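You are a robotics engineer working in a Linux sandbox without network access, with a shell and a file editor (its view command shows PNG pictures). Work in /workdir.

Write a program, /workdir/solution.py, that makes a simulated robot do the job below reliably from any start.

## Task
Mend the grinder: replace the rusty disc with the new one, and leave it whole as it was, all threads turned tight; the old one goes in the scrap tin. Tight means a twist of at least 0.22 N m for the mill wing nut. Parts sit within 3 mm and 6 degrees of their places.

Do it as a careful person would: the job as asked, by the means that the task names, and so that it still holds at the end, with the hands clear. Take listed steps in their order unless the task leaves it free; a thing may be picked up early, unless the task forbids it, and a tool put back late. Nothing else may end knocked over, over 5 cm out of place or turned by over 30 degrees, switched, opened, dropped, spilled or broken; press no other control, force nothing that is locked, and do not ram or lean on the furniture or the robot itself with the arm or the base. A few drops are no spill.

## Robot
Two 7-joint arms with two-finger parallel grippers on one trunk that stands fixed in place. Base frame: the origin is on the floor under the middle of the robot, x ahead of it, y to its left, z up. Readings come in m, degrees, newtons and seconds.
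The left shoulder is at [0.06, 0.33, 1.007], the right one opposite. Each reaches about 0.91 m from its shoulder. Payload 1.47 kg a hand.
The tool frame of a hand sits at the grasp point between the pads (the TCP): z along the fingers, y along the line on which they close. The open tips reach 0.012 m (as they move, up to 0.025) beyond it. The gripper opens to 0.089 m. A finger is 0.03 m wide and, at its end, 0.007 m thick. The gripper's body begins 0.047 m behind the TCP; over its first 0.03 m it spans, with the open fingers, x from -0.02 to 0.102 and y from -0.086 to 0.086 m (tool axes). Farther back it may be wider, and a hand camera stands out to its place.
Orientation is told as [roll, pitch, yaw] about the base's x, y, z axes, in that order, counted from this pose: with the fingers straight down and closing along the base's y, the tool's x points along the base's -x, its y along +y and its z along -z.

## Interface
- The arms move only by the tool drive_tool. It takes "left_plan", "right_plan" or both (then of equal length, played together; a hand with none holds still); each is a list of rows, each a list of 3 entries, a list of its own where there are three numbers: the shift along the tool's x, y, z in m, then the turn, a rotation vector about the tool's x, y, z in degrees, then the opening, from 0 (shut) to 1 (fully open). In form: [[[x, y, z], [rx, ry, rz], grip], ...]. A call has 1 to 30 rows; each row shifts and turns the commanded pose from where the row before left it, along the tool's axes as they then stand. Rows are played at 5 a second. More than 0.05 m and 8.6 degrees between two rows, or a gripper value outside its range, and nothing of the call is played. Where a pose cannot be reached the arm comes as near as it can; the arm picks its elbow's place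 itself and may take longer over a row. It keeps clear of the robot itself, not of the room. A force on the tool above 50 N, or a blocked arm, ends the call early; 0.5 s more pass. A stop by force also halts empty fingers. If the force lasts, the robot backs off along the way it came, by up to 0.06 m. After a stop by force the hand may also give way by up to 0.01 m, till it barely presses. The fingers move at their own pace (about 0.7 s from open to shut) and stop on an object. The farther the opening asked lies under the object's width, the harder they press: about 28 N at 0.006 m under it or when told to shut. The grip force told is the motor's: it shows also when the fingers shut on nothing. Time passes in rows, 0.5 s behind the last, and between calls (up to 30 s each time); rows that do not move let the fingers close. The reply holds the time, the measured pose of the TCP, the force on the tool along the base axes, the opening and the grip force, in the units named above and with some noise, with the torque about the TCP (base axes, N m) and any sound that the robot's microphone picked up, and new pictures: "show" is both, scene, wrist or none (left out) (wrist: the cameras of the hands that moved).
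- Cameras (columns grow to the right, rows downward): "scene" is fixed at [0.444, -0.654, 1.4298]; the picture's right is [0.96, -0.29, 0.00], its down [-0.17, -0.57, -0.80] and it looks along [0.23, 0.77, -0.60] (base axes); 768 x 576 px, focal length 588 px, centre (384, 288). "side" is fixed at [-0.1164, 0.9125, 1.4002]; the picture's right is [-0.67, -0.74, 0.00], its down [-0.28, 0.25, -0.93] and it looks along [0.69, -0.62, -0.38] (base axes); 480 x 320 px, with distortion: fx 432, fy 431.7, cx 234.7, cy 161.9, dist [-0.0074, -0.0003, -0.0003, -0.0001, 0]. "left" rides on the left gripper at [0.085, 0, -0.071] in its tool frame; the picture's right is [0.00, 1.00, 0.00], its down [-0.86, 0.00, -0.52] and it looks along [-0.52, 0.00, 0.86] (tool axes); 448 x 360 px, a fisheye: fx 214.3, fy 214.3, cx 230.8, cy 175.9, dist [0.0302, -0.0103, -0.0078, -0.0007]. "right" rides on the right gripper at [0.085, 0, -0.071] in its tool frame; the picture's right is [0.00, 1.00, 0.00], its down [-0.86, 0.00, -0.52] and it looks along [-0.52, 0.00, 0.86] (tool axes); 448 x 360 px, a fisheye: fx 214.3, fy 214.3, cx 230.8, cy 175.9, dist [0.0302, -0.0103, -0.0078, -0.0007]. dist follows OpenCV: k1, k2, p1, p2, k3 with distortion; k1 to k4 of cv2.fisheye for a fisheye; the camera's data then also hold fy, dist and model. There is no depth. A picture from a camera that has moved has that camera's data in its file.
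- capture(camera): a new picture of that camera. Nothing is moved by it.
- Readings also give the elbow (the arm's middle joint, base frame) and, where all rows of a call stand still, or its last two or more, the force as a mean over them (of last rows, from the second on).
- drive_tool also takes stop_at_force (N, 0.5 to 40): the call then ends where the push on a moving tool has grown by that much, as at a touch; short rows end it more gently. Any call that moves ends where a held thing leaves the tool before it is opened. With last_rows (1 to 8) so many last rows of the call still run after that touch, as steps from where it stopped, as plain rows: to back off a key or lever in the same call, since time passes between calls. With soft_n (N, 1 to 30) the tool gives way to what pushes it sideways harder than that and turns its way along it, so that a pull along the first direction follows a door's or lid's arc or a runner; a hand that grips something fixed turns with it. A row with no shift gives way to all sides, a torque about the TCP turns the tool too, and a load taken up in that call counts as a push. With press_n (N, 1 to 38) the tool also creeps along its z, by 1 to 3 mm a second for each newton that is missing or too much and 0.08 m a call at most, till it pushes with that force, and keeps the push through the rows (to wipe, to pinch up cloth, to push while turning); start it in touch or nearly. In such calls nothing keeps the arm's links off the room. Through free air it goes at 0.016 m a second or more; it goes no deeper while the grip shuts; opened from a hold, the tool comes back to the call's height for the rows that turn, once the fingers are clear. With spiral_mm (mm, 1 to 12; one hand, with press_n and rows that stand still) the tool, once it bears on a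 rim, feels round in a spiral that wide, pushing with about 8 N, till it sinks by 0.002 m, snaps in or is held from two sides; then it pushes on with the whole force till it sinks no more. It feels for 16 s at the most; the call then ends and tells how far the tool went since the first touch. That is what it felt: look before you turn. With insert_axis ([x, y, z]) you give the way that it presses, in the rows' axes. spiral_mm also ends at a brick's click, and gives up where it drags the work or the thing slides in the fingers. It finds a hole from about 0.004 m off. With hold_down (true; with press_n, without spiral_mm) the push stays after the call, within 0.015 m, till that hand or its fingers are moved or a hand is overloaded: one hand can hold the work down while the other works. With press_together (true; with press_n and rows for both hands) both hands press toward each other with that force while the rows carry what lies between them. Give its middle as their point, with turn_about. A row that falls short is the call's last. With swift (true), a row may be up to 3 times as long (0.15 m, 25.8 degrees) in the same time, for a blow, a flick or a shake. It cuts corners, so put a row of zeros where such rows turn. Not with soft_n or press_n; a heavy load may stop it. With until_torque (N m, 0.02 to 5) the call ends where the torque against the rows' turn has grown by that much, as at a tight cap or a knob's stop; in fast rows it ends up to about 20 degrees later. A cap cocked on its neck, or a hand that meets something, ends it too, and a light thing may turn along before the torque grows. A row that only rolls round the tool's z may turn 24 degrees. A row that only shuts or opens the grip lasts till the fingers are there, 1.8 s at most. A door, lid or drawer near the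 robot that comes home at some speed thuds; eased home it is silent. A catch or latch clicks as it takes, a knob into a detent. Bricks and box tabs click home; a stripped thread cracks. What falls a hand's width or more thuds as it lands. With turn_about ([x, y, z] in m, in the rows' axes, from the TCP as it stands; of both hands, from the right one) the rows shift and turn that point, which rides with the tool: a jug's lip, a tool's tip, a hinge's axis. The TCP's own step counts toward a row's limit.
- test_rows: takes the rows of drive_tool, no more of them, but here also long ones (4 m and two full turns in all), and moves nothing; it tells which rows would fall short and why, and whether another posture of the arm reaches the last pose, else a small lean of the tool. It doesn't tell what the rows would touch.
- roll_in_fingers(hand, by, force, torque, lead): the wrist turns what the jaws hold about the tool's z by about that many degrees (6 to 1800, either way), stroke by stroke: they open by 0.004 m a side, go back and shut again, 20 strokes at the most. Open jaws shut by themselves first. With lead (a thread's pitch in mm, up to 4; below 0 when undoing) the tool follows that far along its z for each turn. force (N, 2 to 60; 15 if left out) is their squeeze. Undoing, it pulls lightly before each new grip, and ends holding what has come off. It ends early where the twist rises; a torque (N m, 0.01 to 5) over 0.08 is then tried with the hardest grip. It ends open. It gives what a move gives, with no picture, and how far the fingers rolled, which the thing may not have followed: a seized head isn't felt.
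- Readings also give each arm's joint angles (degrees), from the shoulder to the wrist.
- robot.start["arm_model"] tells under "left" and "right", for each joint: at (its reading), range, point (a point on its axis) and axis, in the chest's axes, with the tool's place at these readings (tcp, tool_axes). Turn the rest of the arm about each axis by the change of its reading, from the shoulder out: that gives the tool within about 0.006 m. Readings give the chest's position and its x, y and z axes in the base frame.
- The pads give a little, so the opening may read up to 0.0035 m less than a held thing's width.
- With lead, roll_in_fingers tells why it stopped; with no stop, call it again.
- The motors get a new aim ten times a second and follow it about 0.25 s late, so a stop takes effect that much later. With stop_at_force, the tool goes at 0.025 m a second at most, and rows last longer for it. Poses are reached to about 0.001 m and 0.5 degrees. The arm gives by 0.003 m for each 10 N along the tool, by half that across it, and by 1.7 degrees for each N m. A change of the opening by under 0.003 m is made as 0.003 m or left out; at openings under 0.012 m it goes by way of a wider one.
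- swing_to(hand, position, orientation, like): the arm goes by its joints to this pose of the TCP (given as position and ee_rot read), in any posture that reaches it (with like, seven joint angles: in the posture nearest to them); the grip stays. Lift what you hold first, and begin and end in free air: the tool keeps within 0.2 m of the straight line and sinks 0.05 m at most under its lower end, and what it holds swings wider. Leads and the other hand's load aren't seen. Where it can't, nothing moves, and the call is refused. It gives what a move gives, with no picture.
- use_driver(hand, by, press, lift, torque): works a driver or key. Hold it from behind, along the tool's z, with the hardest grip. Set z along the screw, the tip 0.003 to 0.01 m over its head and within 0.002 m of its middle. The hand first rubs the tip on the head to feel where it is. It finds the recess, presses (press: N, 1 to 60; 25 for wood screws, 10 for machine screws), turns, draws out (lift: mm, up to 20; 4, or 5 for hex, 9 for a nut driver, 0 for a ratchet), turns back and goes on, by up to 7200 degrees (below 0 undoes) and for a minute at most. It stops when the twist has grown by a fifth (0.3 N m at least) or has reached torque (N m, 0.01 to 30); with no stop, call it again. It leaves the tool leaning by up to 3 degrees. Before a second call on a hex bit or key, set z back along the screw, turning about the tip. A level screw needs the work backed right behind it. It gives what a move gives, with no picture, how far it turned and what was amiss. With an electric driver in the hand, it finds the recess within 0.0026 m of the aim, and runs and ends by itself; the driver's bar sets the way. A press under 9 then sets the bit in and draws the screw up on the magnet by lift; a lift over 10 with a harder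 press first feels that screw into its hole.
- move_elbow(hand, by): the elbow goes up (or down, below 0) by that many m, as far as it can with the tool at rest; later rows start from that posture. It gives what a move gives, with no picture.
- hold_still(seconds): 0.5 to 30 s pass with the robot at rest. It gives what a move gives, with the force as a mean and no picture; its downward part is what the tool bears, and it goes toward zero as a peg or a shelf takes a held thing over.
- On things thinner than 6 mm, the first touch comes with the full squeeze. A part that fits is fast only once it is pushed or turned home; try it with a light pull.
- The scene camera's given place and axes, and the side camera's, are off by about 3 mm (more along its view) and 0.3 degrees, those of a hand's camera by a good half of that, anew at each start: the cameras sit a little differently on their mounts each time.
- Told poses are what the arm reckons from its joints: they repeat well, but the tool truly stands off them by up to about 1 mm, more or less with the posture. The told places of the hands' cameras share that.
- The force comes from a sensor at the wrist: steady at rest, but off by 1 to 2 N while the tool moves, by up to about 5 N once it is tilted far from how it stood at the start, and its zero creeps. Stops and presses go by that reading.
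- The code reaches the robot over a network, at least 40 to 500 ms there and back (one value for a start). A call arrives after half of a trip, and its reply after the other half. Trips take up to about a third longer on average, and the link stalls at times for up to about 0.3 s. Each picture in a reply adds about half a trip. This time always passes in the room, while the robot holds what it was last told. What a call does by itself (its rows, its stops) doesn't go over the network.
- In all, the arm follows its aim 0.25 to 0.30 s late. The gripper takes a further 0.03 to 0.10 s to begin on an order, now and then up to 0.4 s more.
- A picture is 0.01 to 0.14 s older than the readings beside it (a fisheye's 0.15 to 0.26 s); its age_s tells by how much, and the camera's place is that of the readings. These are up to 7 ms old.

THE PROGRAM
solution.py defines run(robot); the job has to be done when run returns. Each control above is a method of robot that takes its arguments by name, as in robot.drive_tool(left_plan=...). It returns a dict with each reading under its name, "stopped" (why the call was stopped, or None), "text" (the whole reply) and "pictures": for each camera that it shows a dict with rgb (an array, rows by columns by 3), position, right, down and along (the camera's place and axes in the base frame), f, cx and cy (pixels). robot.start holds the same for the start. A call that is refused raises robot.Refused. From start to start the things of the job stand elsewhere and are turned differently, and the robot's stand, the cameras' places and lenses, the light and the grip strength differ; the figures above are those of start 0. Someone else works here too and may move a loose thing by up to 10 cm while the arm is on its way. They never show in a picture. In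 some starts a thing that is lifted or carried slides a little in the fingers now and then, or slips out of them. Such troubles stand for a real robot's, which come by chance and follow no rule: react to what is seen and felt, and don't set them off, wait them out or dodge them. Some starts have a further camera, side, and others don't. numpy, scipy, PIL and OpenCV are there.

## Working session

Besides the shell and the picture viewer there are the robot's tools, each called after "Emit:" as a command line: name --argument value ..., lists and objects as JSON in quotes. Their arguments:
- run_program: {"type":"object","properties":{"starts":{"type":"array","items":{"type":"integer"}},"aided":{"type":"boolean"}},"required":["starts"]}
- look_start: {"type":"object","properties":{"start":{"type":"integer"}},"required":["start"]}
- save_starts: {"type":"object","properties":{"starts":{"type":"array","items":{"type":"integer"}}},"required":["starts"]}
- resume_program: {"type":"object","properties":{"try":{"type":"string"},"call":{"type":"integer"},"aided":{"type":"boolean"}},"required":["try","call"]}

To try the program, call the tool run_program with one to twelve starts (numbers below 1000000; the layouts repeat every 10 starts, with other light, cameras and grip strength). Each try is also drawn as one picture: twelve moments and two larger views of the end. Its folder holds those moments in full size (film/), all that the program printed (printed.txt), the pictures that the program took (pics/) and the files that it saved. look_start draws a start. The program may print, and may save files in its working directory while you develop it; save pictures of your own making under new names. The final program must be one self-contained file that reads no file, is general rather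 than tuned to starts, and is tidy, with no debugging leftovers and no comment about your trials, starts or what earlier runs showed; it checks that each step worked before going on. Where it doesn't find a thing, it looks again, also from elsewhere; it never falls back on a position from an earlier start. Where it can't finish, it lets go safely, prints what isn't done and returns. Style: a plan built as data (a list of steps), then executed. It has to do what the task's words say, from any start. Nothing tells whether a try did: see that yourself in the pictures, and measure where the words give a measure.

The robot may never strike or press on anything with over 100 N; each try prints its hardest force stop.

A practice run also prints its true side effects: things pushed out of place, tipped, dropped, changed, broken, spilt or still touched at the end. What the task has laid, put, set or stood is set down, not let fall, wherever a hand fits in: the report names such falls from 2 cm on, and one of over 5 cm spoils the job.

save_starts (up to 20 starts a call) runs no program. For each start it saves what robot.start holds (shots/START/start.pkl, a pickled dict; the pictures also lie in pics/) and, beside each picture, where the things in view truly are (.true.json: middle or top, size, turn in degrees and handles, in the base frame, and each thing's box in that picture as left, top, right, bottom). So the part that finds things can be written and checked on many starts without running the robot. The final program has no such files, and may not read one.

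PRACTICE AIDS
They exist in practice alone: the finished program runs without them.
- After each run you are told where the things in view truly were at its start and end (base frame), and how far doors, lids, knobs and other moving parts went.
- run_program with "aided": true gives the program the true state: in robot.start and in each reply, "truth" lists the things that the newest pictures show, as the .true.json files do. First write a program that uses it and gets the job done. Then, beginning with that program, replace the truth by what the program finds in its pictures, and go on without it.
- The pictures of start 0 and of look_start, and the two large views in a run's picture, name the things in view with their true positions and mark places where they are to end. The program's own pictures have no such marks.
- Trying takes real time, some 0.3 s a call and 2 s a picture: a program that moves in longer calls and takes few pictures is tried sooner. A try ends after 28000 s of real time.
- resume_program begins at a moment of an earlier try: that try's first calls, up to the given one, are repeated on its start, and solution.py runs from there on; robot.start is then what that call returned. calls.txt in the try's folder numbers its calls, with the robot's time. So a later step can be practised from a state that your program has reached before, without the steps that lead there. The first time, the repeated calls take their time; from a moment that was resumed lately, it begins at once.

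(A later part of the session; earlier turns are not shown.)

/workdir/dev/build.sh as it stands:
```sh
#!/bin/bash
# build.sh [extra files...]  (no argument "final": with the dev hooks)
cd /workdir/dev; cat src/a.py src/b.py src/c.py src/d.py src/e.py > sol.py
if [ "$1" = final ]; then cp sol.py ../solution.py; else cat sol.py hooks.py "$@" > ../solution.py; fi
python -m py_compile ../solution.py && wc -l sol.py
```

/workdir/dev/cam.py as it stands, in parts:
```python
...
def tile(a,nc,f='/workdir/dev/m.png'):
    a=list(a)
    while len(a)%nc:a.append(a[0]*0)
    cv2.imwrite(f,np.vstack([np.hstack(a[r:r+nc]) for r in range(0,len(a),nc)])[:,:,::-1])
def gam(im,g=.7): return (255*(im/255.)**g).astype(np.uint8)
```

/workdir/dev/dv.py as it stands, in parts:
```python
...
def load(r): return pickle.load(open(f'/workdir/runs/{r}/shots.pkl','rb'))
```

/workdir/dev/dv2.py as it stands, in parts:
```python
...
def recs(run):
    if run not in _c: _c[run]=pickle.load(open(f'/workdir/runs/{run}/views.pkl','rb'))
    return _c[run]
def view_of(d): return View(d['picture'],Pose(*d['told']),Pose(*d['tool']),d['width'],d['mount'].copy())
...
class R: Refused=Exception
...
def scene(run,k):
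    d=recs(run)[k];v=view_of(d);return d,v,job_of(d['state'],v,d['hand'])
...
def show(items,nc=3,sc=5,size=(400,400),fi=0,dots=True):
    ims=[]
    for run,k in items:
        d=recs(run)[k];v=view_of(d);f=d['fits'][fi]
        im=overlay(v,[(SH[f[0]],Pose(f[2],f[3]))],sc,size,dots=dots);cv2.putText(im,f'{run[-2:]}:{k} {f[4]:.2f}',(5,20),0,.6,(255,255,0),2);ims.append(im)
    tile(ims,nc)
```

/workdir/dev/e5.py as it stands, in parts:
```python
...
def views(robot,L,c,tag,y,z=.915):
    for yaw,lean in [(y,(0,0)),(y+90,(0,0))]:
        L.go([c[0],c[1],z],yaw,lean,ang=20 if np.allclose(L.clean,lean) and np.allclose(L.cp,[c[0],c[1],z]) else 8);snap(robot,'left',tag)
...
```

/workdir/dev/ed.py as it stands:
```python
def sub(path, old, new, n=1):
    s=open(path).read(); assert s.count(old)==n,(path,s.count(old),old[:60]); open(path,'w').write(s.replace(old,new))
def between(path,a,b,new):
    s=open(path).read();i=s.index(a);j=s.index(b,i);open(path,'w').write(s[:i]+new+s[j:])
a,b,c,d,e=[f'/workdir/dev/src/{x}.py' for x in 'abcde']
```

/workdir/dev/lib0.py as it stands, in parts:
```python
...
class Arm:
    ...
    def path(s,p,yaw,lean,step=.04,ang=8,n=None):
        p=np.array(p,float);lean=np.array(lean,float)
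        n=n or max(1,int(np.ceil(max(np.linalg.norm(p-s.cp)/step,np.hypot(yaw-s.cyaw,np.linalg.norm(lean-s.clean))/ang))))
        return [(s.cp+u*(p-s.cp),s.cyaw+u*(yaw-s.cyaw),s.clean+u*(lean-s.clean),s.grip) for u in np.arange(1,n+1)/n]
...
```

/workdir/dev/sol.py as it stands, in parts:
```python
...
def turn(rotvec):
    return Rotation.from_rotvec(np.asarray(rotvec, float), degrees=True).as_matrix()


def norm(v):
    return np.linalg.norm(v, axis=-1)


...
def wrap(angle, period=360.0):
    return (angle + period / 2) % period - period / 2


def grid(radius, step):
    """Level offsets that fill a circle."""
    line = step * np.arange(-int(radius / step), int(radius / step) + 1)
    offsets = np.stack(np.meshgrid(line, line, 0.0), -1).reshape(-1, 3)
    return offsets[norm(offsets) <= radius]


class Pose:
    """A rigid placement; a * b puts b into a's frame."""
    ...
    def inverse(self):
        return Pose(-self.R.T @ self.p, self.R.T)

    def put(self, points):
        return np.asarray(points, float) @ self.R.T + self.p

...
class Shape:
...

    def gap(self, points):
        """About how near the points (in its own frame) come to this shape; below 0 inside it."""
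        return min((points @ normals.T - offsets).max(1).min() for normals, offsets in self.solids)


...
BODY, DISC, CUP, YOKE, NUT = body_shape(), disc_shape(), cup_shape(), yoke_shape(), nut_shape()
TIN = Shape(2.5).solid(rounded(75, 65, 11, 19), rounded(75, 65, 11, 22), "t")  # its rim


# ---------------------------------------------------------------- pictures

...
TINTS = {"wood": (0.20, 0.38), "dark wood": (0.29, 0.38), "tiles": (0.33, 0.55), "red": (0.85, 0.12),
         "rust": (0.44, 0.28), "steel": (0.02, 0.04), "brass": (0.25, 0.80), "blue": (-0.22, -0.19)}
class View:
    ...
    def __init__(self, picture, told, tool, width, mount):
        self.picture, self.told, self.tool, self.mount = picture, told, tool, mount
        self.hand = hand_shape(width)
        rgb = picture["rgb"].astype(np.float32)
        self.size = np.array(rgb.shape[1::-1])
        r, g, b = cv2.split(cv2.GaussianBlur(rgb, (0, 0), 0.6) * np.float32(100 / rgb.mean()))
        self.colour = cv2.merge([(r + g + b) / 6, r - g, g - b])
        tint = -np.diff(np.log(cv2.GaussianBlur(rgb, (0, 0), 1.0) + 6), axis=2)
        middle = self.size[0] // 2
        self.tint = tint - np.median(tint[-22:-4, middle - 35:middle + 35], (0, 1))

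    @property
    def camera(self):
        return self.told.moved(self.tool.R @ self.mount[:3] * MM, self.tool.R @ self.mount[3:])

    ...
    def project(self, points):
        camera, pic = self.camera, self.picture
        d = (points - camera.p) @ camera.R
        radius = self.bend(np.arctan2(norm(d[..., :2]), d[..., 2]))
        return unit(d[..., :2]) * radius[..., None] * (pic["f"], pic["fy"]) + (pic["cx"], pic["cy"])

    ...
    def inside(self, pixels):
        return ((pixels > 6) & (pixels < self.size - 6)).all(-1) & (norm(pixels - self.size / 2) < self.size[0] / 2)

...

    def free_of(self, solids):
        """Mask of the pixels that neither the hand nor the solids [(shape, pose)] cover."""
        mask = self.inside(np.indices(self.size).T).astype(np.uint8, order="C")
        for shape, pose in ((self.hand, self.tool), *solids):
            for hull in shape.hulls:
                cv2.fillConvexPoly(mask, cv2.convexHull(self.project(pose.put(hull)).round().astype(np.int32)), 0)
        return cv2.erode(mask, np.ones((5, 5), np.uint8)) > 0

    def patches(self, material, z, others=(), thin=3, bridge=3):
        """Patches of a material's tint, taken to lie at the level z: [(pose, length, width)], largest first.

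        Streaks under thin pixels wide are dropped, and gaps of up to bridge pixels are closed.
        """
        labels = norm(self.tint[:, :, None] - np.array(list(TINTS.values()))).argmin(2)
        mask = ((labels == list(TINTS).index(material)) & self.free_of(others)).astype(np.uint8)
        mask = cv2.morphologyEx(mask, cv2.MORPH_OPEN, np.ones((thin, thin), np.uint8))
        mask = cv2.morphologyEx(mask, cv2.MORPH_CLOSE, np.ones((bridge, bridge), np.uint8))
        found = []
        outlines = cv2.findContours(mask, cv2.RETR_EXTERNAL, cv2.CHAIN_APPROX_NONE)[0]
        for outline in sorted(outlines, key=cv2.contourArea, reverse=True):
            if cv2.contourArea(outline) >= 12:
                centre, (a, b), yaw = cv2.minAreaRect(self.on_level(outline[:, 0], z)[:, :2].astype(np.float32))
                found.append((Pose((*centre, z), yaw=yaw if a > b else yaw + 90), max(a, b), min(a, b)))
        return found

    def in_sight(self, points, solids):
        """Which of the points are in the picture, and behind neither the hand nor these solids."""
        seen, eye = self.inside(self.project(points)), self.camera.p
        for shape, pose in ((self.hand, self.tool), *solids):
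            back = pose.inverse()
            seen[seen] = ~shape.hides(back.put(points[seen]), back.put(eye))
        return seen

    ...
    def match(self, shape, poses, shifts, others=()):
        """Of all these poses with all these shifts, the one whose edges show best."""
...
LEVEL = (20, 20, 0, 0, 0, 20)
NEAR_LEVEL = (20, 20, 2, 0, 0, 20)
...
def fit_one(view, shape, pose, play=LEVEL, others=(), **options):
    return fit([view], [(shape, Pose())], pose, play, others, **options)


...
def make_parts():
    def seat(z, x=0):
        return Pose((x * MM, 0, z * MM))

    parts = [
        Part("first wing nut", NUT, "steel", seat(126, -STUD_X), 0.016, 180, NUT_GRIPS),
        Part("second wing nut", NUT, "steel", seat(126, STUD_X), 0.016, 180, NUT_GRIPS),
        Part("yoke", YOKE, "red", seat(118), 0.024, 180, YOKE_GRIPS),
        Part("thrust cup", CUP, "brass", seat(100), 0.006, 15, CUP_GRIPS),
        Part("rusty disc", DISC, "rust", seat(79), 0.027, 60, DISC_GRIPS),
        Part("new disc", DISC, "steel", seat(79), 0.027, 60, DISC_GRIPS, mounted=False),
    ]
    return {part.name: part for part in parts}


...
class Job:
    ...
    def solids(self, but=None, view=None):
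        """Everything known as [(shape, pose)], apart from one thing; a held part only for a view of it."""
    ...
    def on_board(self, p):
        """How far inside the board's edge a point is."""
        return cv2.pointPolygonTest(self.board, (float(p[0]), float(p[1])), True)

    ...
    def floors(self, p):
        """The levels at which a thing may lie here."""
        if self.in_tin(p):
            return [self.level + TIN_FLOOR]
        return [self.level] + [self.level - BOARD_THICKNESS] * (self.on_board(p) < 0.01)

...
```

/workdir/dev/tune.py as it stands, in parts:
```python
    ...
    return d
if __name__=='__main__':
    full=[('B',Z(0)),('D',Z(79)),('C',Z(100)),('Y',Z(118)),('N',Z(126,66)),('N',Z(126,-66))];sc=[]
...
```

```bash
cd /workdir/runs; grep -h -e DROP 014_*/log.txt | cut -c1-230; ls; python - <<'E'
import pickle
s=pickle.load(open('/workdir/shots/0/start.pkl','rb'))
for j in s['arm_model']['left']['joints'] if 'joints' in s['arm_model']['left'] else [s['arm_model']['left']]: print(j)
E
```

```text
DROP first wing nut row 2 grinder [700.3 268.6 730.9] y-51.3 t0.0 [([0.657, 0.32, 0.875], 74.0, 0), ([0.74, 0.218, 0.867], -51.0, 0)]
DROP first wing nut row 0 grinder [728.7 263.6 730.6] y-85.1 t0.0 [([0.722, 0.33, 0.875], 78.0, 0), ([0.734, 0.198, 0.867], -85.0, 0)]
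DROP second wing nut row 1 grinder [689.3 309.0 730.6] y-20.5 t0.0 [([0.679, 0.534, 0.741], 49.0, 0), ([0.75, 0.287, 0.875], 134.0, 0)]
DROP yoke row 2 grinder [689.5 308.7 730.6] y-20.1 t0.0 [([0.686, 0.308, 0.863], 3.0, 0)]
DROP first wing nut row 5 grinder [699.6 358.2 730.4] y-133.5 t0.0 [([0.769, 0.563, 0.738], 170.0, 90), ([0.655, 0.31, 0.867], -133.0, 0)]
DROP second wing nut row 2 grinder [699.8 359.0 730.4] y-133.4 t0.0 [([0.767, 0.564, 0.738], 170.0, 90), ([0.593, 0.359, 0.741], -171.0, 0)]
DROP yoke row 5 grinder [699.6 358.9 730.4] y-133.7 t0.0 [([0.69, 0.491, 0.747], -58.0, 0)]
DROP thrust cup row 5 grinder [699.5 358.7 730.4] y-133.6 t0.0 [([0.7, 0.357, 0.838], -74.0, 0)]
DROP first wing nut row 2 grinder [692.9 189.8 730.3] y-63.8 t0.0 [([0.686, 0.302, 0.738], -100.0, 90), ([0.723, 0.13, 0.867], -64.0, 0)]
DROP second wing nut row 1 grinder [693.2 189.8 730.3] y-63.8 t0.0 [([0.686, 0.302, 0.738], -100.0, 90), ([0.723, 0.13, 0.875], 94.0, 0)]
DROP first wing nut row 3 grinder [717.7 191.6 730.9] y-113.3 t0.0 [([0.664, 0.328, 0.741], 39.0, 0), ([0.691, 0.132, 0.867], -114.0, 0)]
DROP second wing nut row 4 grinder [718.2 192.6 730.9] y-113.6 t0.0 [([0.664, 0.328, 0.741], 39.0, 0), ([0.691, 0.132, 0.875], 164.0, 0)]
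DROP yoke row 5 grinder [718.4 192.2 730.9] y-113.5 t0.0 [([0.665, 0.298, 0.741], 154.0, 97)]
DROP thrust cup row 0 grinder [718.2 191.8 730.9] y-113.6 t0.0 [([0.718, 0.192, 0.838], -110.0, 0)]
DROP rusty disc row 4 grinder [718.3 191.5 730.9] y-113.6 t0.0 [([0.558, 0.123, 0.735], -113.0, 157)]
DROP first wing nut row 2 grinder [734.2 391.7 730.4] y-76.2 t0.0 [([0.702, 0.537, 0.741], -103.0, 0), ([0.751, 0.328, 0.867], -76.0, 0)]
DROP second wing nut row 1 grinder [734.7 392.0 730.4] y-75.9 t0.0 [([0.702, 0.537, 0.741], -103.0, 0), ([0.75, 0.327, 0.875], -96.0, 0)]
DROP first wing nut row 1 grinder [721.3 232.0 731.1] y-110.9 t0.0 [([0.745, 0.293, 0.875], -134.0, 0), ([0.697, 0.17, 0.867], -111.0, 0)]
DROP first wing nut row 4 grinder [722.2 306.1 731.6] y-113.2 t0.0 [([0.693, 0.46, 0.741], -120.0, 0), ([0.695, 0.247, 0.867], -113.0, 0)]
DROP second wing nut row 1 grinder [721.8 306.1 731.6] y-113.1 t0.0 [([0.693, 0.46, 0.741], -120.0, 0), ([0.668, 0.301, 0.743], 95.0, 26)]
DROP yoke row 1 grinder [722.0 306.5 731.6] y-113.6 t0.0 [([0.721, 0.307, 0.865], -114.0, 0)]
DROP thrust cup row 0 grinder [721.6 306.0 731.6] y-113.5 t0.0 [([0.72, 0.306, 0.838], -111.0, 0)]
DROP first wing nut row 2 grinder [709.1 144.7 730.5] y-95.3 t0.0 [([0.715, 0.21, 0.875], 35.0, 0), ([0.704, 0.079, 0.867], -95.0, 0)]
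DROP first wing nut row 4 grinder [717.3 286.6 730.2] y-68.5 t0.0 [([0.693, 0.348, 0.875], 24.0, 0), ([0.743, 0.226, 0.867], -68.0, 0)]
002_start0
003_start0
004_start0
005_start0
006_start0
007_start0
008_start0
009_start20
009_start21
009_start22
009_start23
009_start24
009_start25
009_start26
009_start27
009_start28
009_start29
010_start22
010_start23
011_start30
011_start33
011_start36
011_start39
012_start40
012_start41
012_start42
012_start43
012_start44
012_start45
012_start46
012_start47
012_start48
012_start49
013_start42
013_start44
013_start46
013_start47
013_start50
013_start51
013_start53
013_start55
013_start58
013_start59
013_start62
013_start64
014_start70
014_start71
014_start72
014_start73
014_start74
014_start75
014_start76
014_start77
014_start78
014_start79
015_start78
016_start78
{'at': [67.24, -43.22, -34.3, 115.32, -23.25, 101.61, -144.08], 'range': [[-175.0, 175.0], [-116.0, 118.0], [-175.0, 175.0], [-3.0, 181.0], [-175.0, 175.0], [-95.0, 178.0], [-175.0, 175.0]], 'point': [[0.06, 0.33, 0.0], [0.06, 0.33, 0.0], [-0.0176, 0.515, 0.2135], [0.0219, 0.4973, 0.2432], [0.3001, 0.3335, 0.3814], [0.3001, 0.3335, 0.3814], [0.3615, 0.2891, 0.2843]], 'axis': [[0.0, 0.0, -1.0], [0.9222, 0.3868, 0.0], [0.2649, -0.6315, -0.7288], [0.603, 0.6982, -0.3858], [-0.7935, 0.5749, -0.1997], [0.5865, 0.8099, 0.001], [0.0007, -0.0017, 1.0]], 'slides': [False, False, False, False, False, False, False], 'tcp': [0.3614, 0.2893, 0.1345], 'tool_axes': [[-1.0, -0.0001, 0.0007], [-0.0001, 1.0, 0.0017], [-0.0007, 0.0017, -1.0]]}
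```

```bash
cd /workdir/dev; ./build.sh; cat cam.py | sed -n 1,60p; python - <<'E'
from dv2 import *
for run in ['013_start46','013_start58']+['014_start7%d'%k for k in range(8)]:
    R_=recs(run)
    for k,d in enumerate(R_):
        T=d['truth'] or []
        ly=[(t['name'],np.round(t['centre'],3).tolist(),t['yaw'],t.get('tilt')) for t in T if t.get('tilt') and t['tilt']>20 and any(w in t['name'] for w in ('nut','cup','yoke','disc'))]
        if ly and k<40: print(run,k,d['who'][:30],np.round(d['tool'][0],2),ly)
E
```

```text
1299 sol.py
import numpy as np,cv2,pickle
def project(pic,P):
    d=np.asarray(P,float)-pic['position']
    x,y,z=d@pic['right'],d@pic['down'],d@pic['along']
    k=pic.get('dist');fy=pic.get('fy',pic['f'])
    if pic.get('model')=='fisheye':
        r=np.hypot(x,y)+1e-12;t=np.arctan2(r,z);t2=t*t
        s=t*(1+t2*(k[0]+t2*(k[1]+t2*(k[2]+t2*k[3]))))/r
        u,v=x*s,y*s
    else:
        u,v=x/z,y/z
        if k is not None:
            r2=u*u+v*v;s=1+r2*(k[0]+r2*(k[1]+r2*k[4]))
            u,v=u*s+2*k[2]*u*v+k[3]*(r2+2*u*u),v*s+k[2]*(r2+2*v*v)+2*k[3]*u*v
    return np.stack([pic['cx']+pic['f']*u,pic['cy']+fy*v],-1)
def rect(pic,c,z,half,res,yaw=0,halfy=None):
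    a=np.arange(-half,half+res/2,res);b=a if halfy is None else np.arange(-halfy,halfy+res/2,res)
    X,Y=np.meshgrid(a,-b);cs,sn=np.cos(np.radians(yaw)),np.sin(np.radians(yaw))
    P=np.stack([c[0]+cs*X-sn*Y,c[1]+sn*X+cs*Y,X*0+z],-1)
    uv=project(pic,P).astype(np.float32)
    return cv2.remap(pic['rgb'],uv[...,0],uv[...,1],cv2.INTER_CUBIC)
def grid(im,res,step=.005):
    im=im.copy();h,w=im.shape[:2];n=step/res
    for i in range(-40,41):
        for j in range(-40,41):
            x,y=int(round(w//2+i*n)),int(round(h//2+j*n))
            if 0<=x<w and 0<=y<h: cv2.circle(im,(x,y),2 if i==j==0 else 1,(0,255,0),-1)
    return im
def tile(a,nc,f='/workdir/dev/m.png'):
    a=list(a)
    while len(a)%nc:a.append(a[0]*0)
    cv2.imwrite(f,np.vstack([np.hstack(a[r:r+nc]) for r in range(0,len(a),nc)])[:,:,::-1])
def gam(im,g=.7): return (255*(im/255.)**g).astype(np.uint8)
013_start46 5 search<find_part<recover [0.75 0.29 0.93] [('mill wing nut', [0.677, 0.414, 0.738], 178.0, 90)]
013_start46 6 reach_for<pick<take_off [ 0.65 -0.14  0.8 ] [('mill wing nut', [0.677, 0.414, 0.738], 178.0, 90)]
013_start46 7 search<find_part<reach_for [ 0.65 -0.13  0.92] [('mill wing nut', [0.677, 0.414, 0.738], 178.0, 90)]
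013_start46 8 search<find_part<reach_for [ 0.65 -0.14  0.93] [('mill wing nut', [0.677, 0.414, 0.738], 178.0, 90)]
013_start46 9 search<find_part<reach_for [ 0.66 -0.14  0.93] [('mill wing nut', [0.677, 0.414, 0.738], 178.0, 90)]
013_start46 10 search<find_part<reach_for [ 0.56 -0.16  1.03] [('mill wing nut', [0.677, 0.414, 0.738], 178.0, 90)]
013_start58 7 search<find_part<recover [0.72 0.21 0.92] [('mill wing nut', [0.644, 0.198, 0.738], 116.0, 90)]
013_start58 8 search<find_part<recover [0.72 0.21 0.93] [('mill wing nut', [0.644, 0.198, 0.738], 116.0, 90)]
013_start58 9 search<find_part<recover [0.72 0.21 0.93] [('mill wing nut', [0.644, 0.198, 0.738], 116.0, 90)]
013_start58 10 search<find_part<recover [0.56 0.16 1.03] [('mill wing nut', [0.644, 0.198, 0.738], 116.0, 90)]
013_start58 11 search<find_part<recover [0.56 0.38 1.03] [('mill wing nut', [0.644, 0.198, 0.738], 116.0, 90)]
014_start72 7 set_down<take_off<unscrew [0.72 0.55 0.92] [('mill wing nut', [0.769, 0.563, 0.738], 170.0, 90)]
014_start72 8 set_down<take_off<unscrew [0.72 0.55 0.92] [('mill wing nut', [0.769, 0.563, 0.738], 170.0, 90)]
014_start72 9 set_down<take_off<unscrew [0.72 0.55 0.92] [('mill wing nut', [0.769, 0.563, 0.738], 170.0, 90)]
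014_start72 10 reach_for<unscrew<run [0.65 0.31 0.91] [('mill wing nut', [0.769, 0.563, 0.738], 170.0, 90)]
014_start72 11 set_down<take_off<unscrew [0.59 0.36 0.92] [('mill wing nut', [0.767, 0.564, 0.738], 170.0, 90)]
014_start72 12 set_down<take_off<unscrew [0.59 0.36 0.92] [('mill wing nut', [0.767, 0.564, 0.738], 170.0, 90)]
014_start72 13 set_down<take_off<unscrew [0.59 0.36 0.92] [('mill wing nut', [0.767, 0.564, 0.738], 170.0, 90)]
014_start72 14 reach_for<pick<take_off [0.7  0.36 0.91] [('mill wing nut', [0.767, 0.564, 0.738], 170.0, 90)]
014_start72 15 set_down<take_off<run [0.69 0.49 0.92] [('mill wing nut', [0.767, 0.564, 0.738], 170.0, 90)]
014_start72 16 set_down<take_off<run [0.69 0.49 0.92] [('mill wing nut', [0.767, 0.564, 0.738], 170.0, 90)]
014_start72 17 set_down<take_off<run [0.69 0.49 0.92] [('mill wing nut', [0.767, 0.564, 0.738], 170.0, 90)]
014_start72 18 reach_for<pick<take_off [0.7  0.36 0.89] [('mill wing nut', [0.767, 0.564, 0.738], 170.0, 90)]
014_start72 19 search<find_grinder<find_part [0.7  0.36 0.93] [('mill wing nut', [0.767, 0.564, 0.738], 170.0, 90)]
014_start72 20 search<find_part<reach_for [0.7  0.36 0.93] [('mill wing nut', [0.767, 0.564, 0.738], 170.0, 90)]
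014_start72 21 search<find_part<reach_for [0.7  0.36 0.92] [('mill wing nut', [0.767, 0.564, 0.738], 170.0, 90)]
014_start72 22 reach_for<pick<take_off [0.7  0.36 0.89] [('mill wing nut', [0.767, 0.564, 0.738], 170.0, 90)]
014_start72 23 set_down<take_off<run [0.7  0.36 0.93] [('mill wing nut', [0.767, 0.564, 0.738], 170.0, 90)]
014_start72 24 set_down<take_off<run [0.7  0.36 0.93] [('mill wing nut', [0.767, 0.564, 0.738], 170.0, 90)]
014_start72 25 set_down<take_off<run [0.7  0.36 0.93] [('mill wing nut', [0.767, 0.564, 0.738], 170.0, 90)]
014_start72 26 search<find_part<recover [0.7  0.36 0.93] [('mill wing nut', [0.767, 0.564, 0.738], 170.0, 90)]
014_start72 27 reach_for<pick<take_off [0.7  0.36 0.89] [('mill wing nut', [0.767, 0.564, 0.738], 170.0, 90)]
014_start72 28 set_down<take_off<run [0.65 0.56 0.78] [('mill wing nut', [0.767, 0.564, 0.738], 170.0, 90)]
014_start72 29 set_down<give_up<run [0.65 0.56 0.78] [('mill wing nut', [0.767, 0.564, 0.738], 170.0, 90)]
014_start73 7 set_down<take_off<unscrew [0.69 0.3  0.93] [('mill wing nut', [0.686, 0.302, 0.738], -100.0, 90)]
014_start73 8 set_down<take_off<unscrew [0.68 0.3  0.93] [('mill wing nut', [0.686, 0.302, 0.738], -100.0, 90)]
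014_start73 9 set_down<take_off<unscrew [0.69 0.3  0.93] [('mill wing nut', [0.686, 0.302, 0.738], -100.0, 90)]
014_start73 10 reach_for<unscrew<run [0.72 0.13 0.92] [('mill wing nut', [0.686, 0.302, 0.738], -100.0, 90)]
014_start73 11 set_down<take_off<unscrew [0.72 0.13 0.93] [('mill wing nut', [0.686, 0.302, 0.738], -100.0, 90)]
014_start73 12 set_down<take_off<unscrew [0.72 0.13 0.93] [('mill wing nut', [0.686, 0.302, 0.738], -100.0, 90)]
014_start73 13 set_down<take_off<unscrew [0.72 0.13 0.93] [('mill wing nut', [0.686, 0.302, 0.738], -100.0, 90)]
014_start73 14 search<find_part<recover [0.72 0.13 0.93] [('mill wing nut', [0.686, 0.302, 0.738], -100.0, 90)]
014_start74 21 set_down<take_off<run [0.66 0.3  0.93] [('red mill yoke', [0.665, 0.298, 0.741], 154.0, 97)]
014_start74 22 set_down<take_off<run [0.67 0.3  0.93] [('red mill yoke', [0.665, 0.298, 0.741], 154.0, 97)]
014_start74 23 set_down<take_off<run [0.66 0.3  0.93] [('red mill yoke', [0.665, 0.298, 0.741], 154.0, 97)]
014_start74 24 reach_for<pick<take_off [0.72 0.19 0.89] [('red mill yoke', [0.665, 0.298, 0.741], 154.0, 97)]
014_start74 25 set_down<take_off<run [0.72 0.19 0.93] [('red mill yoke', [0.665, 0.298, 0.741], 154.0, 97)]
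014_start74 26 set_down<take_off<run [0.72 0.19 0.93] [('red mill yoke', [0.665, 0.298, 0.741], 154.0, 97)]
014_start74 27 set_down<take_off<run [0.72 0.19 0.93] [('red mill yoke', [0.665, 0.298, 0.741], 154.0, 97)]
014_start74 28 search<find_part<recover [0.72 0.19 0.93] [('red mill yoke', [0.665, 0.298, 0.741], 154.0, 97)]
014_start74 29 reach_for<pick<take_off [0.72 0.19 0.89] [('red mill yoke', [0.665, 0.298, 0.741], 154.0, 97)]
014_start74 30 set_down<take_off<run [0.67 0.39 0.78] [('red mill yoke', [0.665, 0.298, 0.741], 154.0, 97)]
014_start74 31 set_down<take_off<run [0.67 0.39 0.79] [('red mill yoke', [0.665, 0.298, 0.741], 154.0, 97)]
014_start74 32 reach_for<pick<take_off_old_di [0.72 0.19 0.88] [('red mill yoke', [0.665, 0.298, 0.741], 154.0, 97)]
014_start74 33 set_down<take_off_old_disc<run [0.56 0.12 0.93] [('red mill yoke', [0.665, 0.298, 0.741], 154.0, 97), ('rusty disc', [0.558, 0.123, 0.735], -113.0, 157)]
014_start74 34 set_down<take_off_old_disc<run [0.56 0.12 0.93] [('red mill yoke', [0.665, 0.298, 0.741], 154.0, 97), ('rusty disc', [0.558, 0.123, 0.735], -113.0, 157)]
014_start74 35 set_down<take_off_old_disc<run [0.56 0.12 0.93] [('red mill yoke', [0.665, 0.298, 0.741], 154.0, 97), ('rusty disc', [0.558, 0.123, 0.735], -113.0, 157)]
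014_start77 11 set_down<take_off<unscrew [0.67 0.3  0.93] [('mill wing nut', [0.668, 0.301, 0.743], 95.0, 26)]
014_start77 12 set_down<take_off<unscrew [0.67 0.3  0.93] [('mill wing nut', [0.668, 0.301, 0.743], 95.0, 26)]
014_start77 13 set_down<take_off<unscrew [0.67 0.3  0.93] [('mill wing nut', [0.668, 0.301, 0.743], 95.0, 26)]
014_start77 14 reach_for<pick<take_off [0.72 0.31 0.91] [('mill wing nut', [0.668, 0.301, 0.743], 95.0, 26)]
014_start77 15 set_down<take_off<run [0.72 0.31 0.93] [('mill wing nut', [0.668, 0.301, 0.743], 95.0, 26)]
014_start77 16 set_down<take_off<run [0.72 0.31 0.93] [('mill wing nut', [0.668, 0.301, 0.743], 95.0, 26)]
014_start77 17 set_down<take_off<run [0.72 0.31 0.93] [('mill wing nut', [0.668, 0.301, 0.743], 95.0, 26)]
014_start77 18 search<find_part<recover [0.72 0.31 0.93] [('mill wing nut', [0.668, 0.301, 0.743], 95.0, 26)]
014_start77 19 reach_for<pick<take_off [0.72 0.31 0.91] [('mill wing nut', [0.668, 0.301, 0.743], 95.0, 26)]
014_start77 20 set_down<take_off<run [0.67 0.52 0.78] [('mill wing nut', [0.668, 0.301, 0.743], 95.0, 26)]
014_start77 21 set_down<take_off<run [0.67 0.51 0.79] [('mill wing nut', [0.668, 0.301, 0.743], 95.0, 26)]
014_start77 22 reach_for<pick<take_off [0.72 0.31 0.89] [('mill wing nut', [0.668, 0.301, 0.743], 95.0, 26)]
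014_start77 23 set_down<take_off<run [0.72 0.31 0.93] [('mill wing nut', [0.668, 0.301, 0.743], 95.0, 26)]
014_start77 24 set_down<take_off<run [0.72 0.31 0.93] [('mill wing nut', [0.668, 0.301, 0.743], 95.0, 26)]
014_start77 25 set_down<take_off<run [0.72 0.31 0.93] [('mill wing nut', [0.668, 0.301, 0.743], 95.0, 26)]
014_start77 26 search<find_part<recover [0.72 0.31 0.93] [('mill wing nut', [0.668, 0.301, 0.743], 95.0, 26)]
014_start77 27 reach_for<pick<take_off [0.72 0.31 0.89] [('mill wing nut', [0.668, 0.301, 0.743], 95.0, 26)]
014_start77 28 search<find_grinder<find_part [0.72 0.31 0.93] [('mill wing nut', [0.668, 0.301, 0.743], 95.0, 26)]
014_start77 29 search<find_part<reach_for [0.72 0.31 0.93] [('mill wing nut', [0.668, 0.301, 0.743], 95.0, 26)]
014_start77 30 reach_for<pick<take_off [0.72 0.31 0.89] [('mill wing nut', [0.668, 0.301, 0.743], 95.0, 26)]
014_start77 31 search<find_grinder<find_part [0.72 0.31 0.93] [('mill wing nut', [0.668, 0.301, 0.743], 95.0, 26)]
014_start77 32 search<find_part<reach_for [0.72 0.3  0.93] [('mill wing nut', [0.668, 0.301, 0.743], 95.0, 26)]
014_start77 33 reach_for<pick<take_off [0.72 0.31 0.89] [('mill wing nut', [0.668, 0.301, 0.743], 95.0, 26)]
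014_start77 34 search<find_grinder<find_part [0.72 0.31 0.93] [('mill wing nut', [0.668, 0.301, 0.743], 95.0, 26)]
014_start77 35 search<find_part<reach_for [0.72 0.31 0.93] [('mill wing nut', [0.668, 0.301, 0.743], 95.0, 26)]
014_start77 36 reach_for<pick<take_off [0.72 0.31 0.89] [('mill wing nut', [0.668, 0.301, 0.743], 95.0, 26)]
014_start77 37 search<find_grinder<find_part [0.72 0.31 0.93] [('mill wing nut', [0.668, 0.301, 0.743], 95.0, 26)]
014_start77 38 search<find_part<reach_for [0.72 0.31 0.93] [('mill wing nut', [0.668, 0.301, 0.743], 95.0, 26)]
014_start77 39 reach_for<pick<take_off [0.72 0.3  0.89] [('mill wing nut', [0.668, 0.301, 0.743], 95.0, 26)]
```

```bash
cd /workdir/dev; cat > t9.py <<'E'
from dv2 import *
items=[('013_start46',5),('013_start58',7),('013_start58',8),('013_start58',9),('014_start72',7),('014_start73',7),('014_start77',11),('014_start77',12),('014_start74',21)]
ims=[]
for run,k in items:
    d=recs(run)[k];v=view_of(d)
    im=gam(v.picture['rgb'],.75).copy();cv2.putText(im,f'{run[-2:]}:{k}',(5,20),0,.6,(255,255,0),2);ims.append(im)
tile(ims,3)
E
python t9.py
```

```text
(no output)
```

View /workdir/dev/m.png

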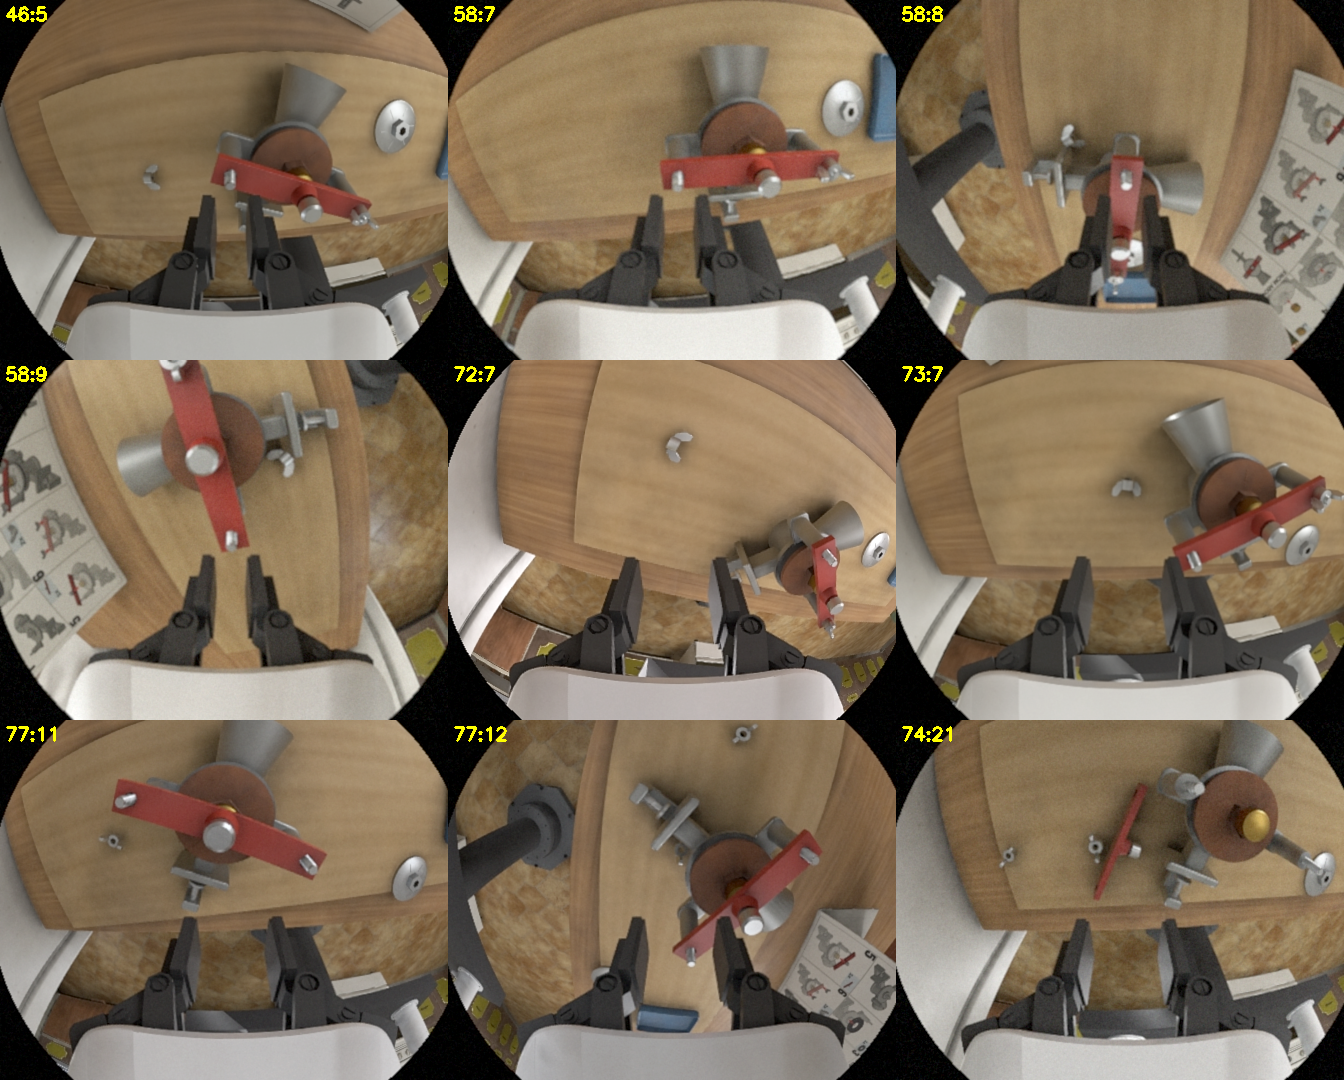

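```bash
cd /workdir/dev; rm -rf src_v3; cp -r src src_v3; python - <<'E'
from ed import *
sub(b,'''    def gap(self, points):''','''    def resting(self, R):
        """The pose in which it touches the level 0, turned like this, with its middle over the origin."""
        points = np.vstack(self.hulls) @ R.T
        low, high = points.min(0), points.max(0)
        return Pose(-np.r_[(low + high)[:2] / 2, low[2]], R)

    def gap(self, points):''')
sub(b,'''  # its rim
''','''  # its rim
ON_SIDE = {NUT: [NUT.resting(turn([90, 0, 0]) @ turn([0, 0, roll])) for roll in (-18, 18)],
           CUP: [CUP.resting(turn([90, 0, 0]))], YOKE: [YOKE.resting(turn([97, 0, 0]))], DISC: []}
''')
sub(c,'''        self.tint = tint - np.median(tint[-22:-4, middle - 35:middle + 35], (0, 1))
''','''        self.tint = tint - np.median(tint[-22:-4, middle - 35:middle + 35], (0, 1))
        nearest = norm(self.tint[:, :, None] - np.array(list(TINTS.values()))).argmin(2)
        self.materials = {material: nearest == k for k, material in enumerate(TINTS)}
''')
between(c,'    def free_of(self','    def patches(','''    def covered_by(self, solids):
        """Mask of the pixels that the solids [(shape, pose)] cover."""
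        mask = np.zeros(self.size[::-1], np.uint8)
        for shape, pose in solids:
            for hull in shape.hulls:
                cv2.fillConvexPoly(mask, cv2.convexHull(self.project(pose.put(hull)).round().astype(np.int32)), 1)
        return mask > 0

    def free_of(self, solids):
        """Mask of the pixels that are well clear of the hand and the solids."""
        mask = self.inside(np.indices(self.size).T) & ~self.covered_by([(self.hand, self.tool), *solids])
        return cv2.erode(mask.astype(np.uint8, order="C"), np.ones((5, 5), np.uint8)) > 0

    def tinted(self, shape, pose, material):
        """The share of a shape's pixels that have this material's tint."""
        mask = self.covered_by([(shape, pose)])
        return (mask & self.materials[material]).sum() / max(mask.sum(), 1)

''')
sub(c,'''        labels = norm(self.tint[:, :, None] - np.array(list(TINTS.values()))).argmin(2)
        mask = ((labels == list(TINTS).index(material)) & self.free_of(others)).astype(np.uint8)
''','''        mask = (self.materials[material] & self.free_of(others)).astype(np.uint8)
''')
E
./build.sh
cat > t10.py <<'E'
# all candidates of a lost part, labelled true / false
from dv2 import *
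import glob,os,time
from multiprocessing import Pool
H={NUT:.011,CUP:.008,YOKE:.017,DISC:.0105}
KEY={'first wing nut':'nut','second wing nut':'nut','thrust cup':'cup','yoke':'yoke','new disc':'new','rusty disc':'rusty'}
def cands(j,view,part):
    others=j.solids(part,view); size=np.ptp(part.shape.points,axis=0)
    thin,bridge={DISC:(6,3),YOKE:(3,25),CUP:(3,3),NUT:(2,5)}[part.shape]
    seeds=[s for s,l,_ in view.patches(part.material,j.level+size[2]/2,others,thin,bridge) if .35<l/size[0]<1.6 and j.on_board(s.p)>-.15][:8]
    out=[]
    for seed in seeds:
        for z in j.floors(seed.p):
            for r,rest in enumerate([Pose()]+ON_SIDE[part.shape]):
                if r==0: angles={CUP:[0],YOKE:range(-6,7,3)}.get(part.shape,np.arange(0,part.symmetry,6))
                else: angles=[-6,-3,0,3,6,174,177,180,183,186] if part.shape is YOKE else range(0,360,10)
                poses=[Pose((*seed.p[:2],z),yaw=seed.yaw+a)*rest for a in angles]
                pose=view.match(part.shape,poses,grid(.015,.0015),others)
                pose,share=fit_one(view,part.shape,pose,LEVEL if view.mount.any() else NEAR_LEVEL,others)
                c=pose.put(part.shape.points.mean(0))[None]
                out.append(dict(r=r,p=pose.p,R=pose.R,share=share,vis=view.in_sight(pose.put(part.shape.points),others).mean(),tint=view.tinted(part.shape,pose,part.material),
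                    gap=min(s.gap(at.inverse().put(c)) for s,at in others),dist=norm(pose.p-view.camera.p),seed=tuple(seed.p)))
    return out
def work(a):
    run,k=a;d,v,j=scene(run,k);res=[]
    if j.board is None or not d['truth'] or j.left.load or j.right.load: return res
    for name in ('first wing nut','thrust cup','yoke','new disc'):
        part=j.parts[name]
        for c in cands(j,v,part):
            q=Pose(c['p'],c['R']).put([0,0,H[part.shape]])
            T=[t for t in d['truth'] if KEY[name] in t['name'] and 'centre' in t]
            t=min(T,key=lambda t:norm(q-t['centre'])) if T else None
            c.update(run=run,k=k,name=name,err=norm(q-t['centre']) if t else 9,tilt=(t.get('tilt') or 0) if t else 0,tyaw=t['yaw'] if t else 0,yaw=Pose(c['p'],c['R']).yaw,who=d['who'])
            res.append(c)
    return res
if __name__=='__main__':
    runs=sorted(os.path.basename(os.path.dirname(p)) for p in glob.glob('/workdir/runs/01[34]_*/views.pkl'))
    jobs=[(r,k) for r in runs for k in range(len(recs(r)))]
    t=time.time()
    with Pool(os.cpu_count()) as p: out=sum(p.map(work,jobs,chunksize=4),[])
    pickle.dump(out,open('/tmp/cands.pkl','wb'));print(len(jobs),len(out),time.time()-t)
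E
nproc; OMP_NUM_THREADS=1 timeout 560 python t10.py
```

```text
1318 sol.py
2
664 4406 440.8867332935333
```

```bash
cd /workdir/dev; cat > t11.py <<'E'
from dv2 import *
from collections import defaultdict
C=pickle.load(open('/tmp/cands.pkl','rb'))
for name in ('first wing nut','thrust cup','yoke','new disc'):
    cs=[c for c in C if c['name']==name and c['vis']>.6 and c['gap']>.002]
    g=defaultdict(list)
    for c in cs: g[c['run'],c['k'],c['seed']].append(c)
    best=[max(v,key=lambda c:c['share']) for v in g.values()]
    true=[c for c in best if c['err']<.012]; false=[c for c in best if c['err']>=.012]
    wrong=[c for c in true if (c['r']>0)!=(c['tilt']>45)]
    pc=lambda L,k:np.percentile([c[k] for c in L],[0,5,25,50,95,100]) if L else None
    ok=[c for c in true if (c['r']>0)==(c['tilt']>45)]
    print(name,len(ok),'share',pc(ok,'share'),'tint',pc(ok,'tint'))
    print('   lying ok',[(c['run'][-2:],c['k'],round(c['share'],2),round(c['tint'],2),round(c['err']*1e3,1),round(wrap(c['yaw']-c['tyaw'],180))) for c in ok if c['r']][:40].__repr__().replace('np.float64',''))
    print('   wrong attitude',len(wrong),[(c['run'][-2:],c['k'],c['r'],round(c['share'],2),round(c['tint'],2),round(c['dist'],2)) for c in sorted(wrong,key=lambda c:-c['share'])[:14]].__repr__().replace('np.float64',''))
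    print('   false',len(false),[(c['run'][-2:],c['k'],c['r'],round(c['share'],2),round(c['tint'],2),round(c['dist'],2),round(c['err']*1e3)) for c in sorted(false,key=lambda c:-c['share'])[:18]].__repr__().replace('np.float64',''))
E
python t11.py
```

```text
first wing nut 176 share [0.53 0.7  0.77 0.81 0.91 0.97] tint [0.35 0.42 0.57 0.69 0.9  1.  ]
   lying ok [('46', 5, 0.84, (0.86), (1.6), 0), ('58', 8, 0.73, (0.94), (1.5), -6), ('58', 9, 0.9, (1.0), (2.4), 1), ('58', 10, 0.84, (0.93), (1.5), -6), ('58', 11, 0.82, (0.83), (2.1), -9), ('72', 7, 0.91, (0.98), (1.3), -1), ('72', 8, 0.7, (0.94), (1.5), 3), ('72', 9, 0.79, (0.9), (1.7), -8), ('72', 12, 0.72, (0.44), (5.1), -14), ('72', 15, 0.82, (0.93), (1.6), -1), ('72', 16, 0.86, (0.99), (2.1), 2), ('72', 17, 0.74, (0.83), (1.5), -4), ('72', 18, 0.69, (0.78), (1.3), -4), ('72', 19, 0.69, (0.83), (1.4), -4), ('72', 20, 0.68, (0.78), (1.1), -4), ('72', 22, 0.67, (0.74), (1.3), -4), ('72', 23, 0.76, (0.75), (1.5), -6), ('72', 24, 0.53, (0.45), (4.2), -7), ('72', 25, 0.77, (0.86), (1.2), -8), ('72', 26, 0.76, (0.81), (1.3), -6), ('72', 27, 0.65, (0.72), (1.3), -4), ('73', 7, 0.81, (0.9), (1.2), 0), ('73', 8, 0.73, (0.9), (1.7), 1), ('73', 9, 0.91, (0.71), (1.5), 0), ('73', 11, 0.89, (0.89), (1.2), -2), ('73', 14, 0.9, (0.88), (1.2), 0)]
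   wrong attitude 8 [('74', 13, 1, 0.87, (0.53), (0.35)), ('71', 19, 1, 0.84, (0.39), (0.45)), ('72', 11, 0, 0.81, (0.62), (0.34)), ('71', 22, 2, 0.78, (0.41), (0.55)), ('44', 25, 1, 0.76, (0.51), (0.31)), ('74', 32, 2, 0.74, (0.45), (0.3)), ('74', 26, 1, 0.6, (0.31), (0.27)), ('47', 17, 1, 0.32, (0.46), (0.15))]
   false 484 [('71', 19, 1, 0.84, (0.67), (0.32), 159), ('71', 2, 2, 0.78, (0.6), (0.37), 186), ('64', 22, 1, 0.77, (0.63), (0.34), 248), ('62', 37, 1, 0.75, (0.59), (0.32), 170), ('58', 11, 2, 0.75, (0.62), (0.47), 90), ('64', 13, 2, 0.75, (0.6), (0.29), 166), ('73', 3, 0, 0.75, (0.76), (0.28), 131), ('62', 9, 2, 0.75, (0.54), (0.36), 215), ('71', 17, 1, 0.74, (0.15), (0.5), 148), ('59', 2, 1, 0.74, (0.5), (0.36), 176), ('62', 36, 2, 0.73, (0.74), (0.35), 210), ('55', 37, 1, 0.73, (0.91), (0.32), 176), ('59', 37, 1, 0.73, (0.66), (0.32), 173), ('75', 7, 2, 0.73, (0.95), (0.39), 214), ('59', 26, 2, 0.73, (0.44), (0.34), 266), ('46', 10, 1, 0.72, (0.9), (0.59), 121), ('53', 2, 1, 0.72, (0.91), (0.37), 191), ('44', 39, 1, 0.72, (0.66), (0.32), 172)]
thrust cup 32 share [0.65 0.8  0.88 0.93 1.   1.  ] tint [0.61 0.64 0.71 0.78 0.85 0.86]
   lying ok []
   wrong attitude 2 [('74', 33, 1, 0.93, (0.66), (0.38)), ('59', 23, 1, 0.66, (0.62), (0.34))]
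   false 2 [('71', 18, 1, 0.71, (0.56), (0.64), 164), ('71', 16, 1, 0.52, (0.05), (0.5), 127)]
yoke 75 share [0.63 0.81 0.92 0.96 0.99 1.  ] tint [0.4  0.49 0.66 0.68 0.77 0.79]
   lying ok [('74', 21, 0.63, (0.61), (1.4), 0), ('74', 23, 0.66, (0.58), (1.8), 0), ('74', 26, 0.85, (0.58), (2.2), 0), ('74', 27, 0.87, (0.56), (2.1), 1), ('74', 33, 0.91, (0.53), (2.5), 0)]
   wrong attitude 0 []
   false 95 [('74', 25, 1, 0.75, (0.32), (0.33), 19), ('53', 15, 1, 0.75, (0.61), (0.33), 25), ('71', 18, 1, 0.74, (0.81), (0.65), 203), ('74', 28, 1, 0.7, (0.31), (0.33), 20), ('74', 22, 1, 0.67, (0.53), (0.27), 23), ('74', 35, 0, 0.63, (0.32), (0.42), 45), ('74', 29, 1, 0.63, (0.28), (0.3), 20), ('72', 21, 0, 0.62, (0.54), (0.27), 16), ('72', 18, 0, 0.61, (0.32), (0.3), 37), ('47', 27, 0, 0.6, (0.49), (0.35), 17), ('71', 16, 1, 0.6, (0.8), (0.51), 164), ('55', 17, 0, 0.59, (0.57), (0.13), 24), ('71', 7, 1, 0.59, (0.62), (0.29), 158), ('77', 11, 0, 0.58, (0.56), (0.29), 144), ('71', 20, 1, 0.58, (0.57), (0.31), 176), ('71', 15, 0, 0.58, (0.75), (0.38), 183), ('55', 14, 0, 0.57, (0.57), (0.14), 28), ('50', 14, 0, 0.56, (0.57), (0.14), 29)]
new disc 184 share [0.27 0.55 0.77 0.83 0.92 0.96] tint [0.57 0.87 0.92 0.94 0.98 1.  ]
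   lying ok []
   wrong attitude 0 []
   false 352 [('79', 7, 0, 0.74, (0.99), (0.43), 20), ('51', 19, 0, 0.53, (0.59), (0.33), 251), ('59', 24, 0, 0.48, (0.65), (0.34), 301), ('55', 20, 0, 0.48, (0.6), (0.35), 349), ('71', 22, 0, 0.48, (0.76), (0.59), 451), ('62', 30, 0, 0.45, (0.4), (0.34), 134), ('70', 11, 0, 0.44, (0.82), (0.43), 17), ('51', 3, 0, 0.44, (0.79), (0.41), 13), ('42', 20, 0, 0.43, (0.82), (0.33), 393), ('59', 21, 0, 0.42, (0.58), (0.32), 234), ('59', 20, 0, 0.41, (0.63), (0.36), 304), ('59', 17, 0, 0.41, (0.64), (0.34), 336), ('59', 34, 0, 0.41, (1.0), (0.34), 316), ('75', 8, 0, 0.4, (0.8), (0.43), 518), ('53', 20, 0, 0.4, (0.8), (0.31), 288), ('79', 3, 0, 0.39, (0.81), (0.43), 17), ('62', 20, 0, 0.39, (0.59), (0.33), 391), ('50', 22, 0, 0.39, (0.78), (0.31), 346)]
```

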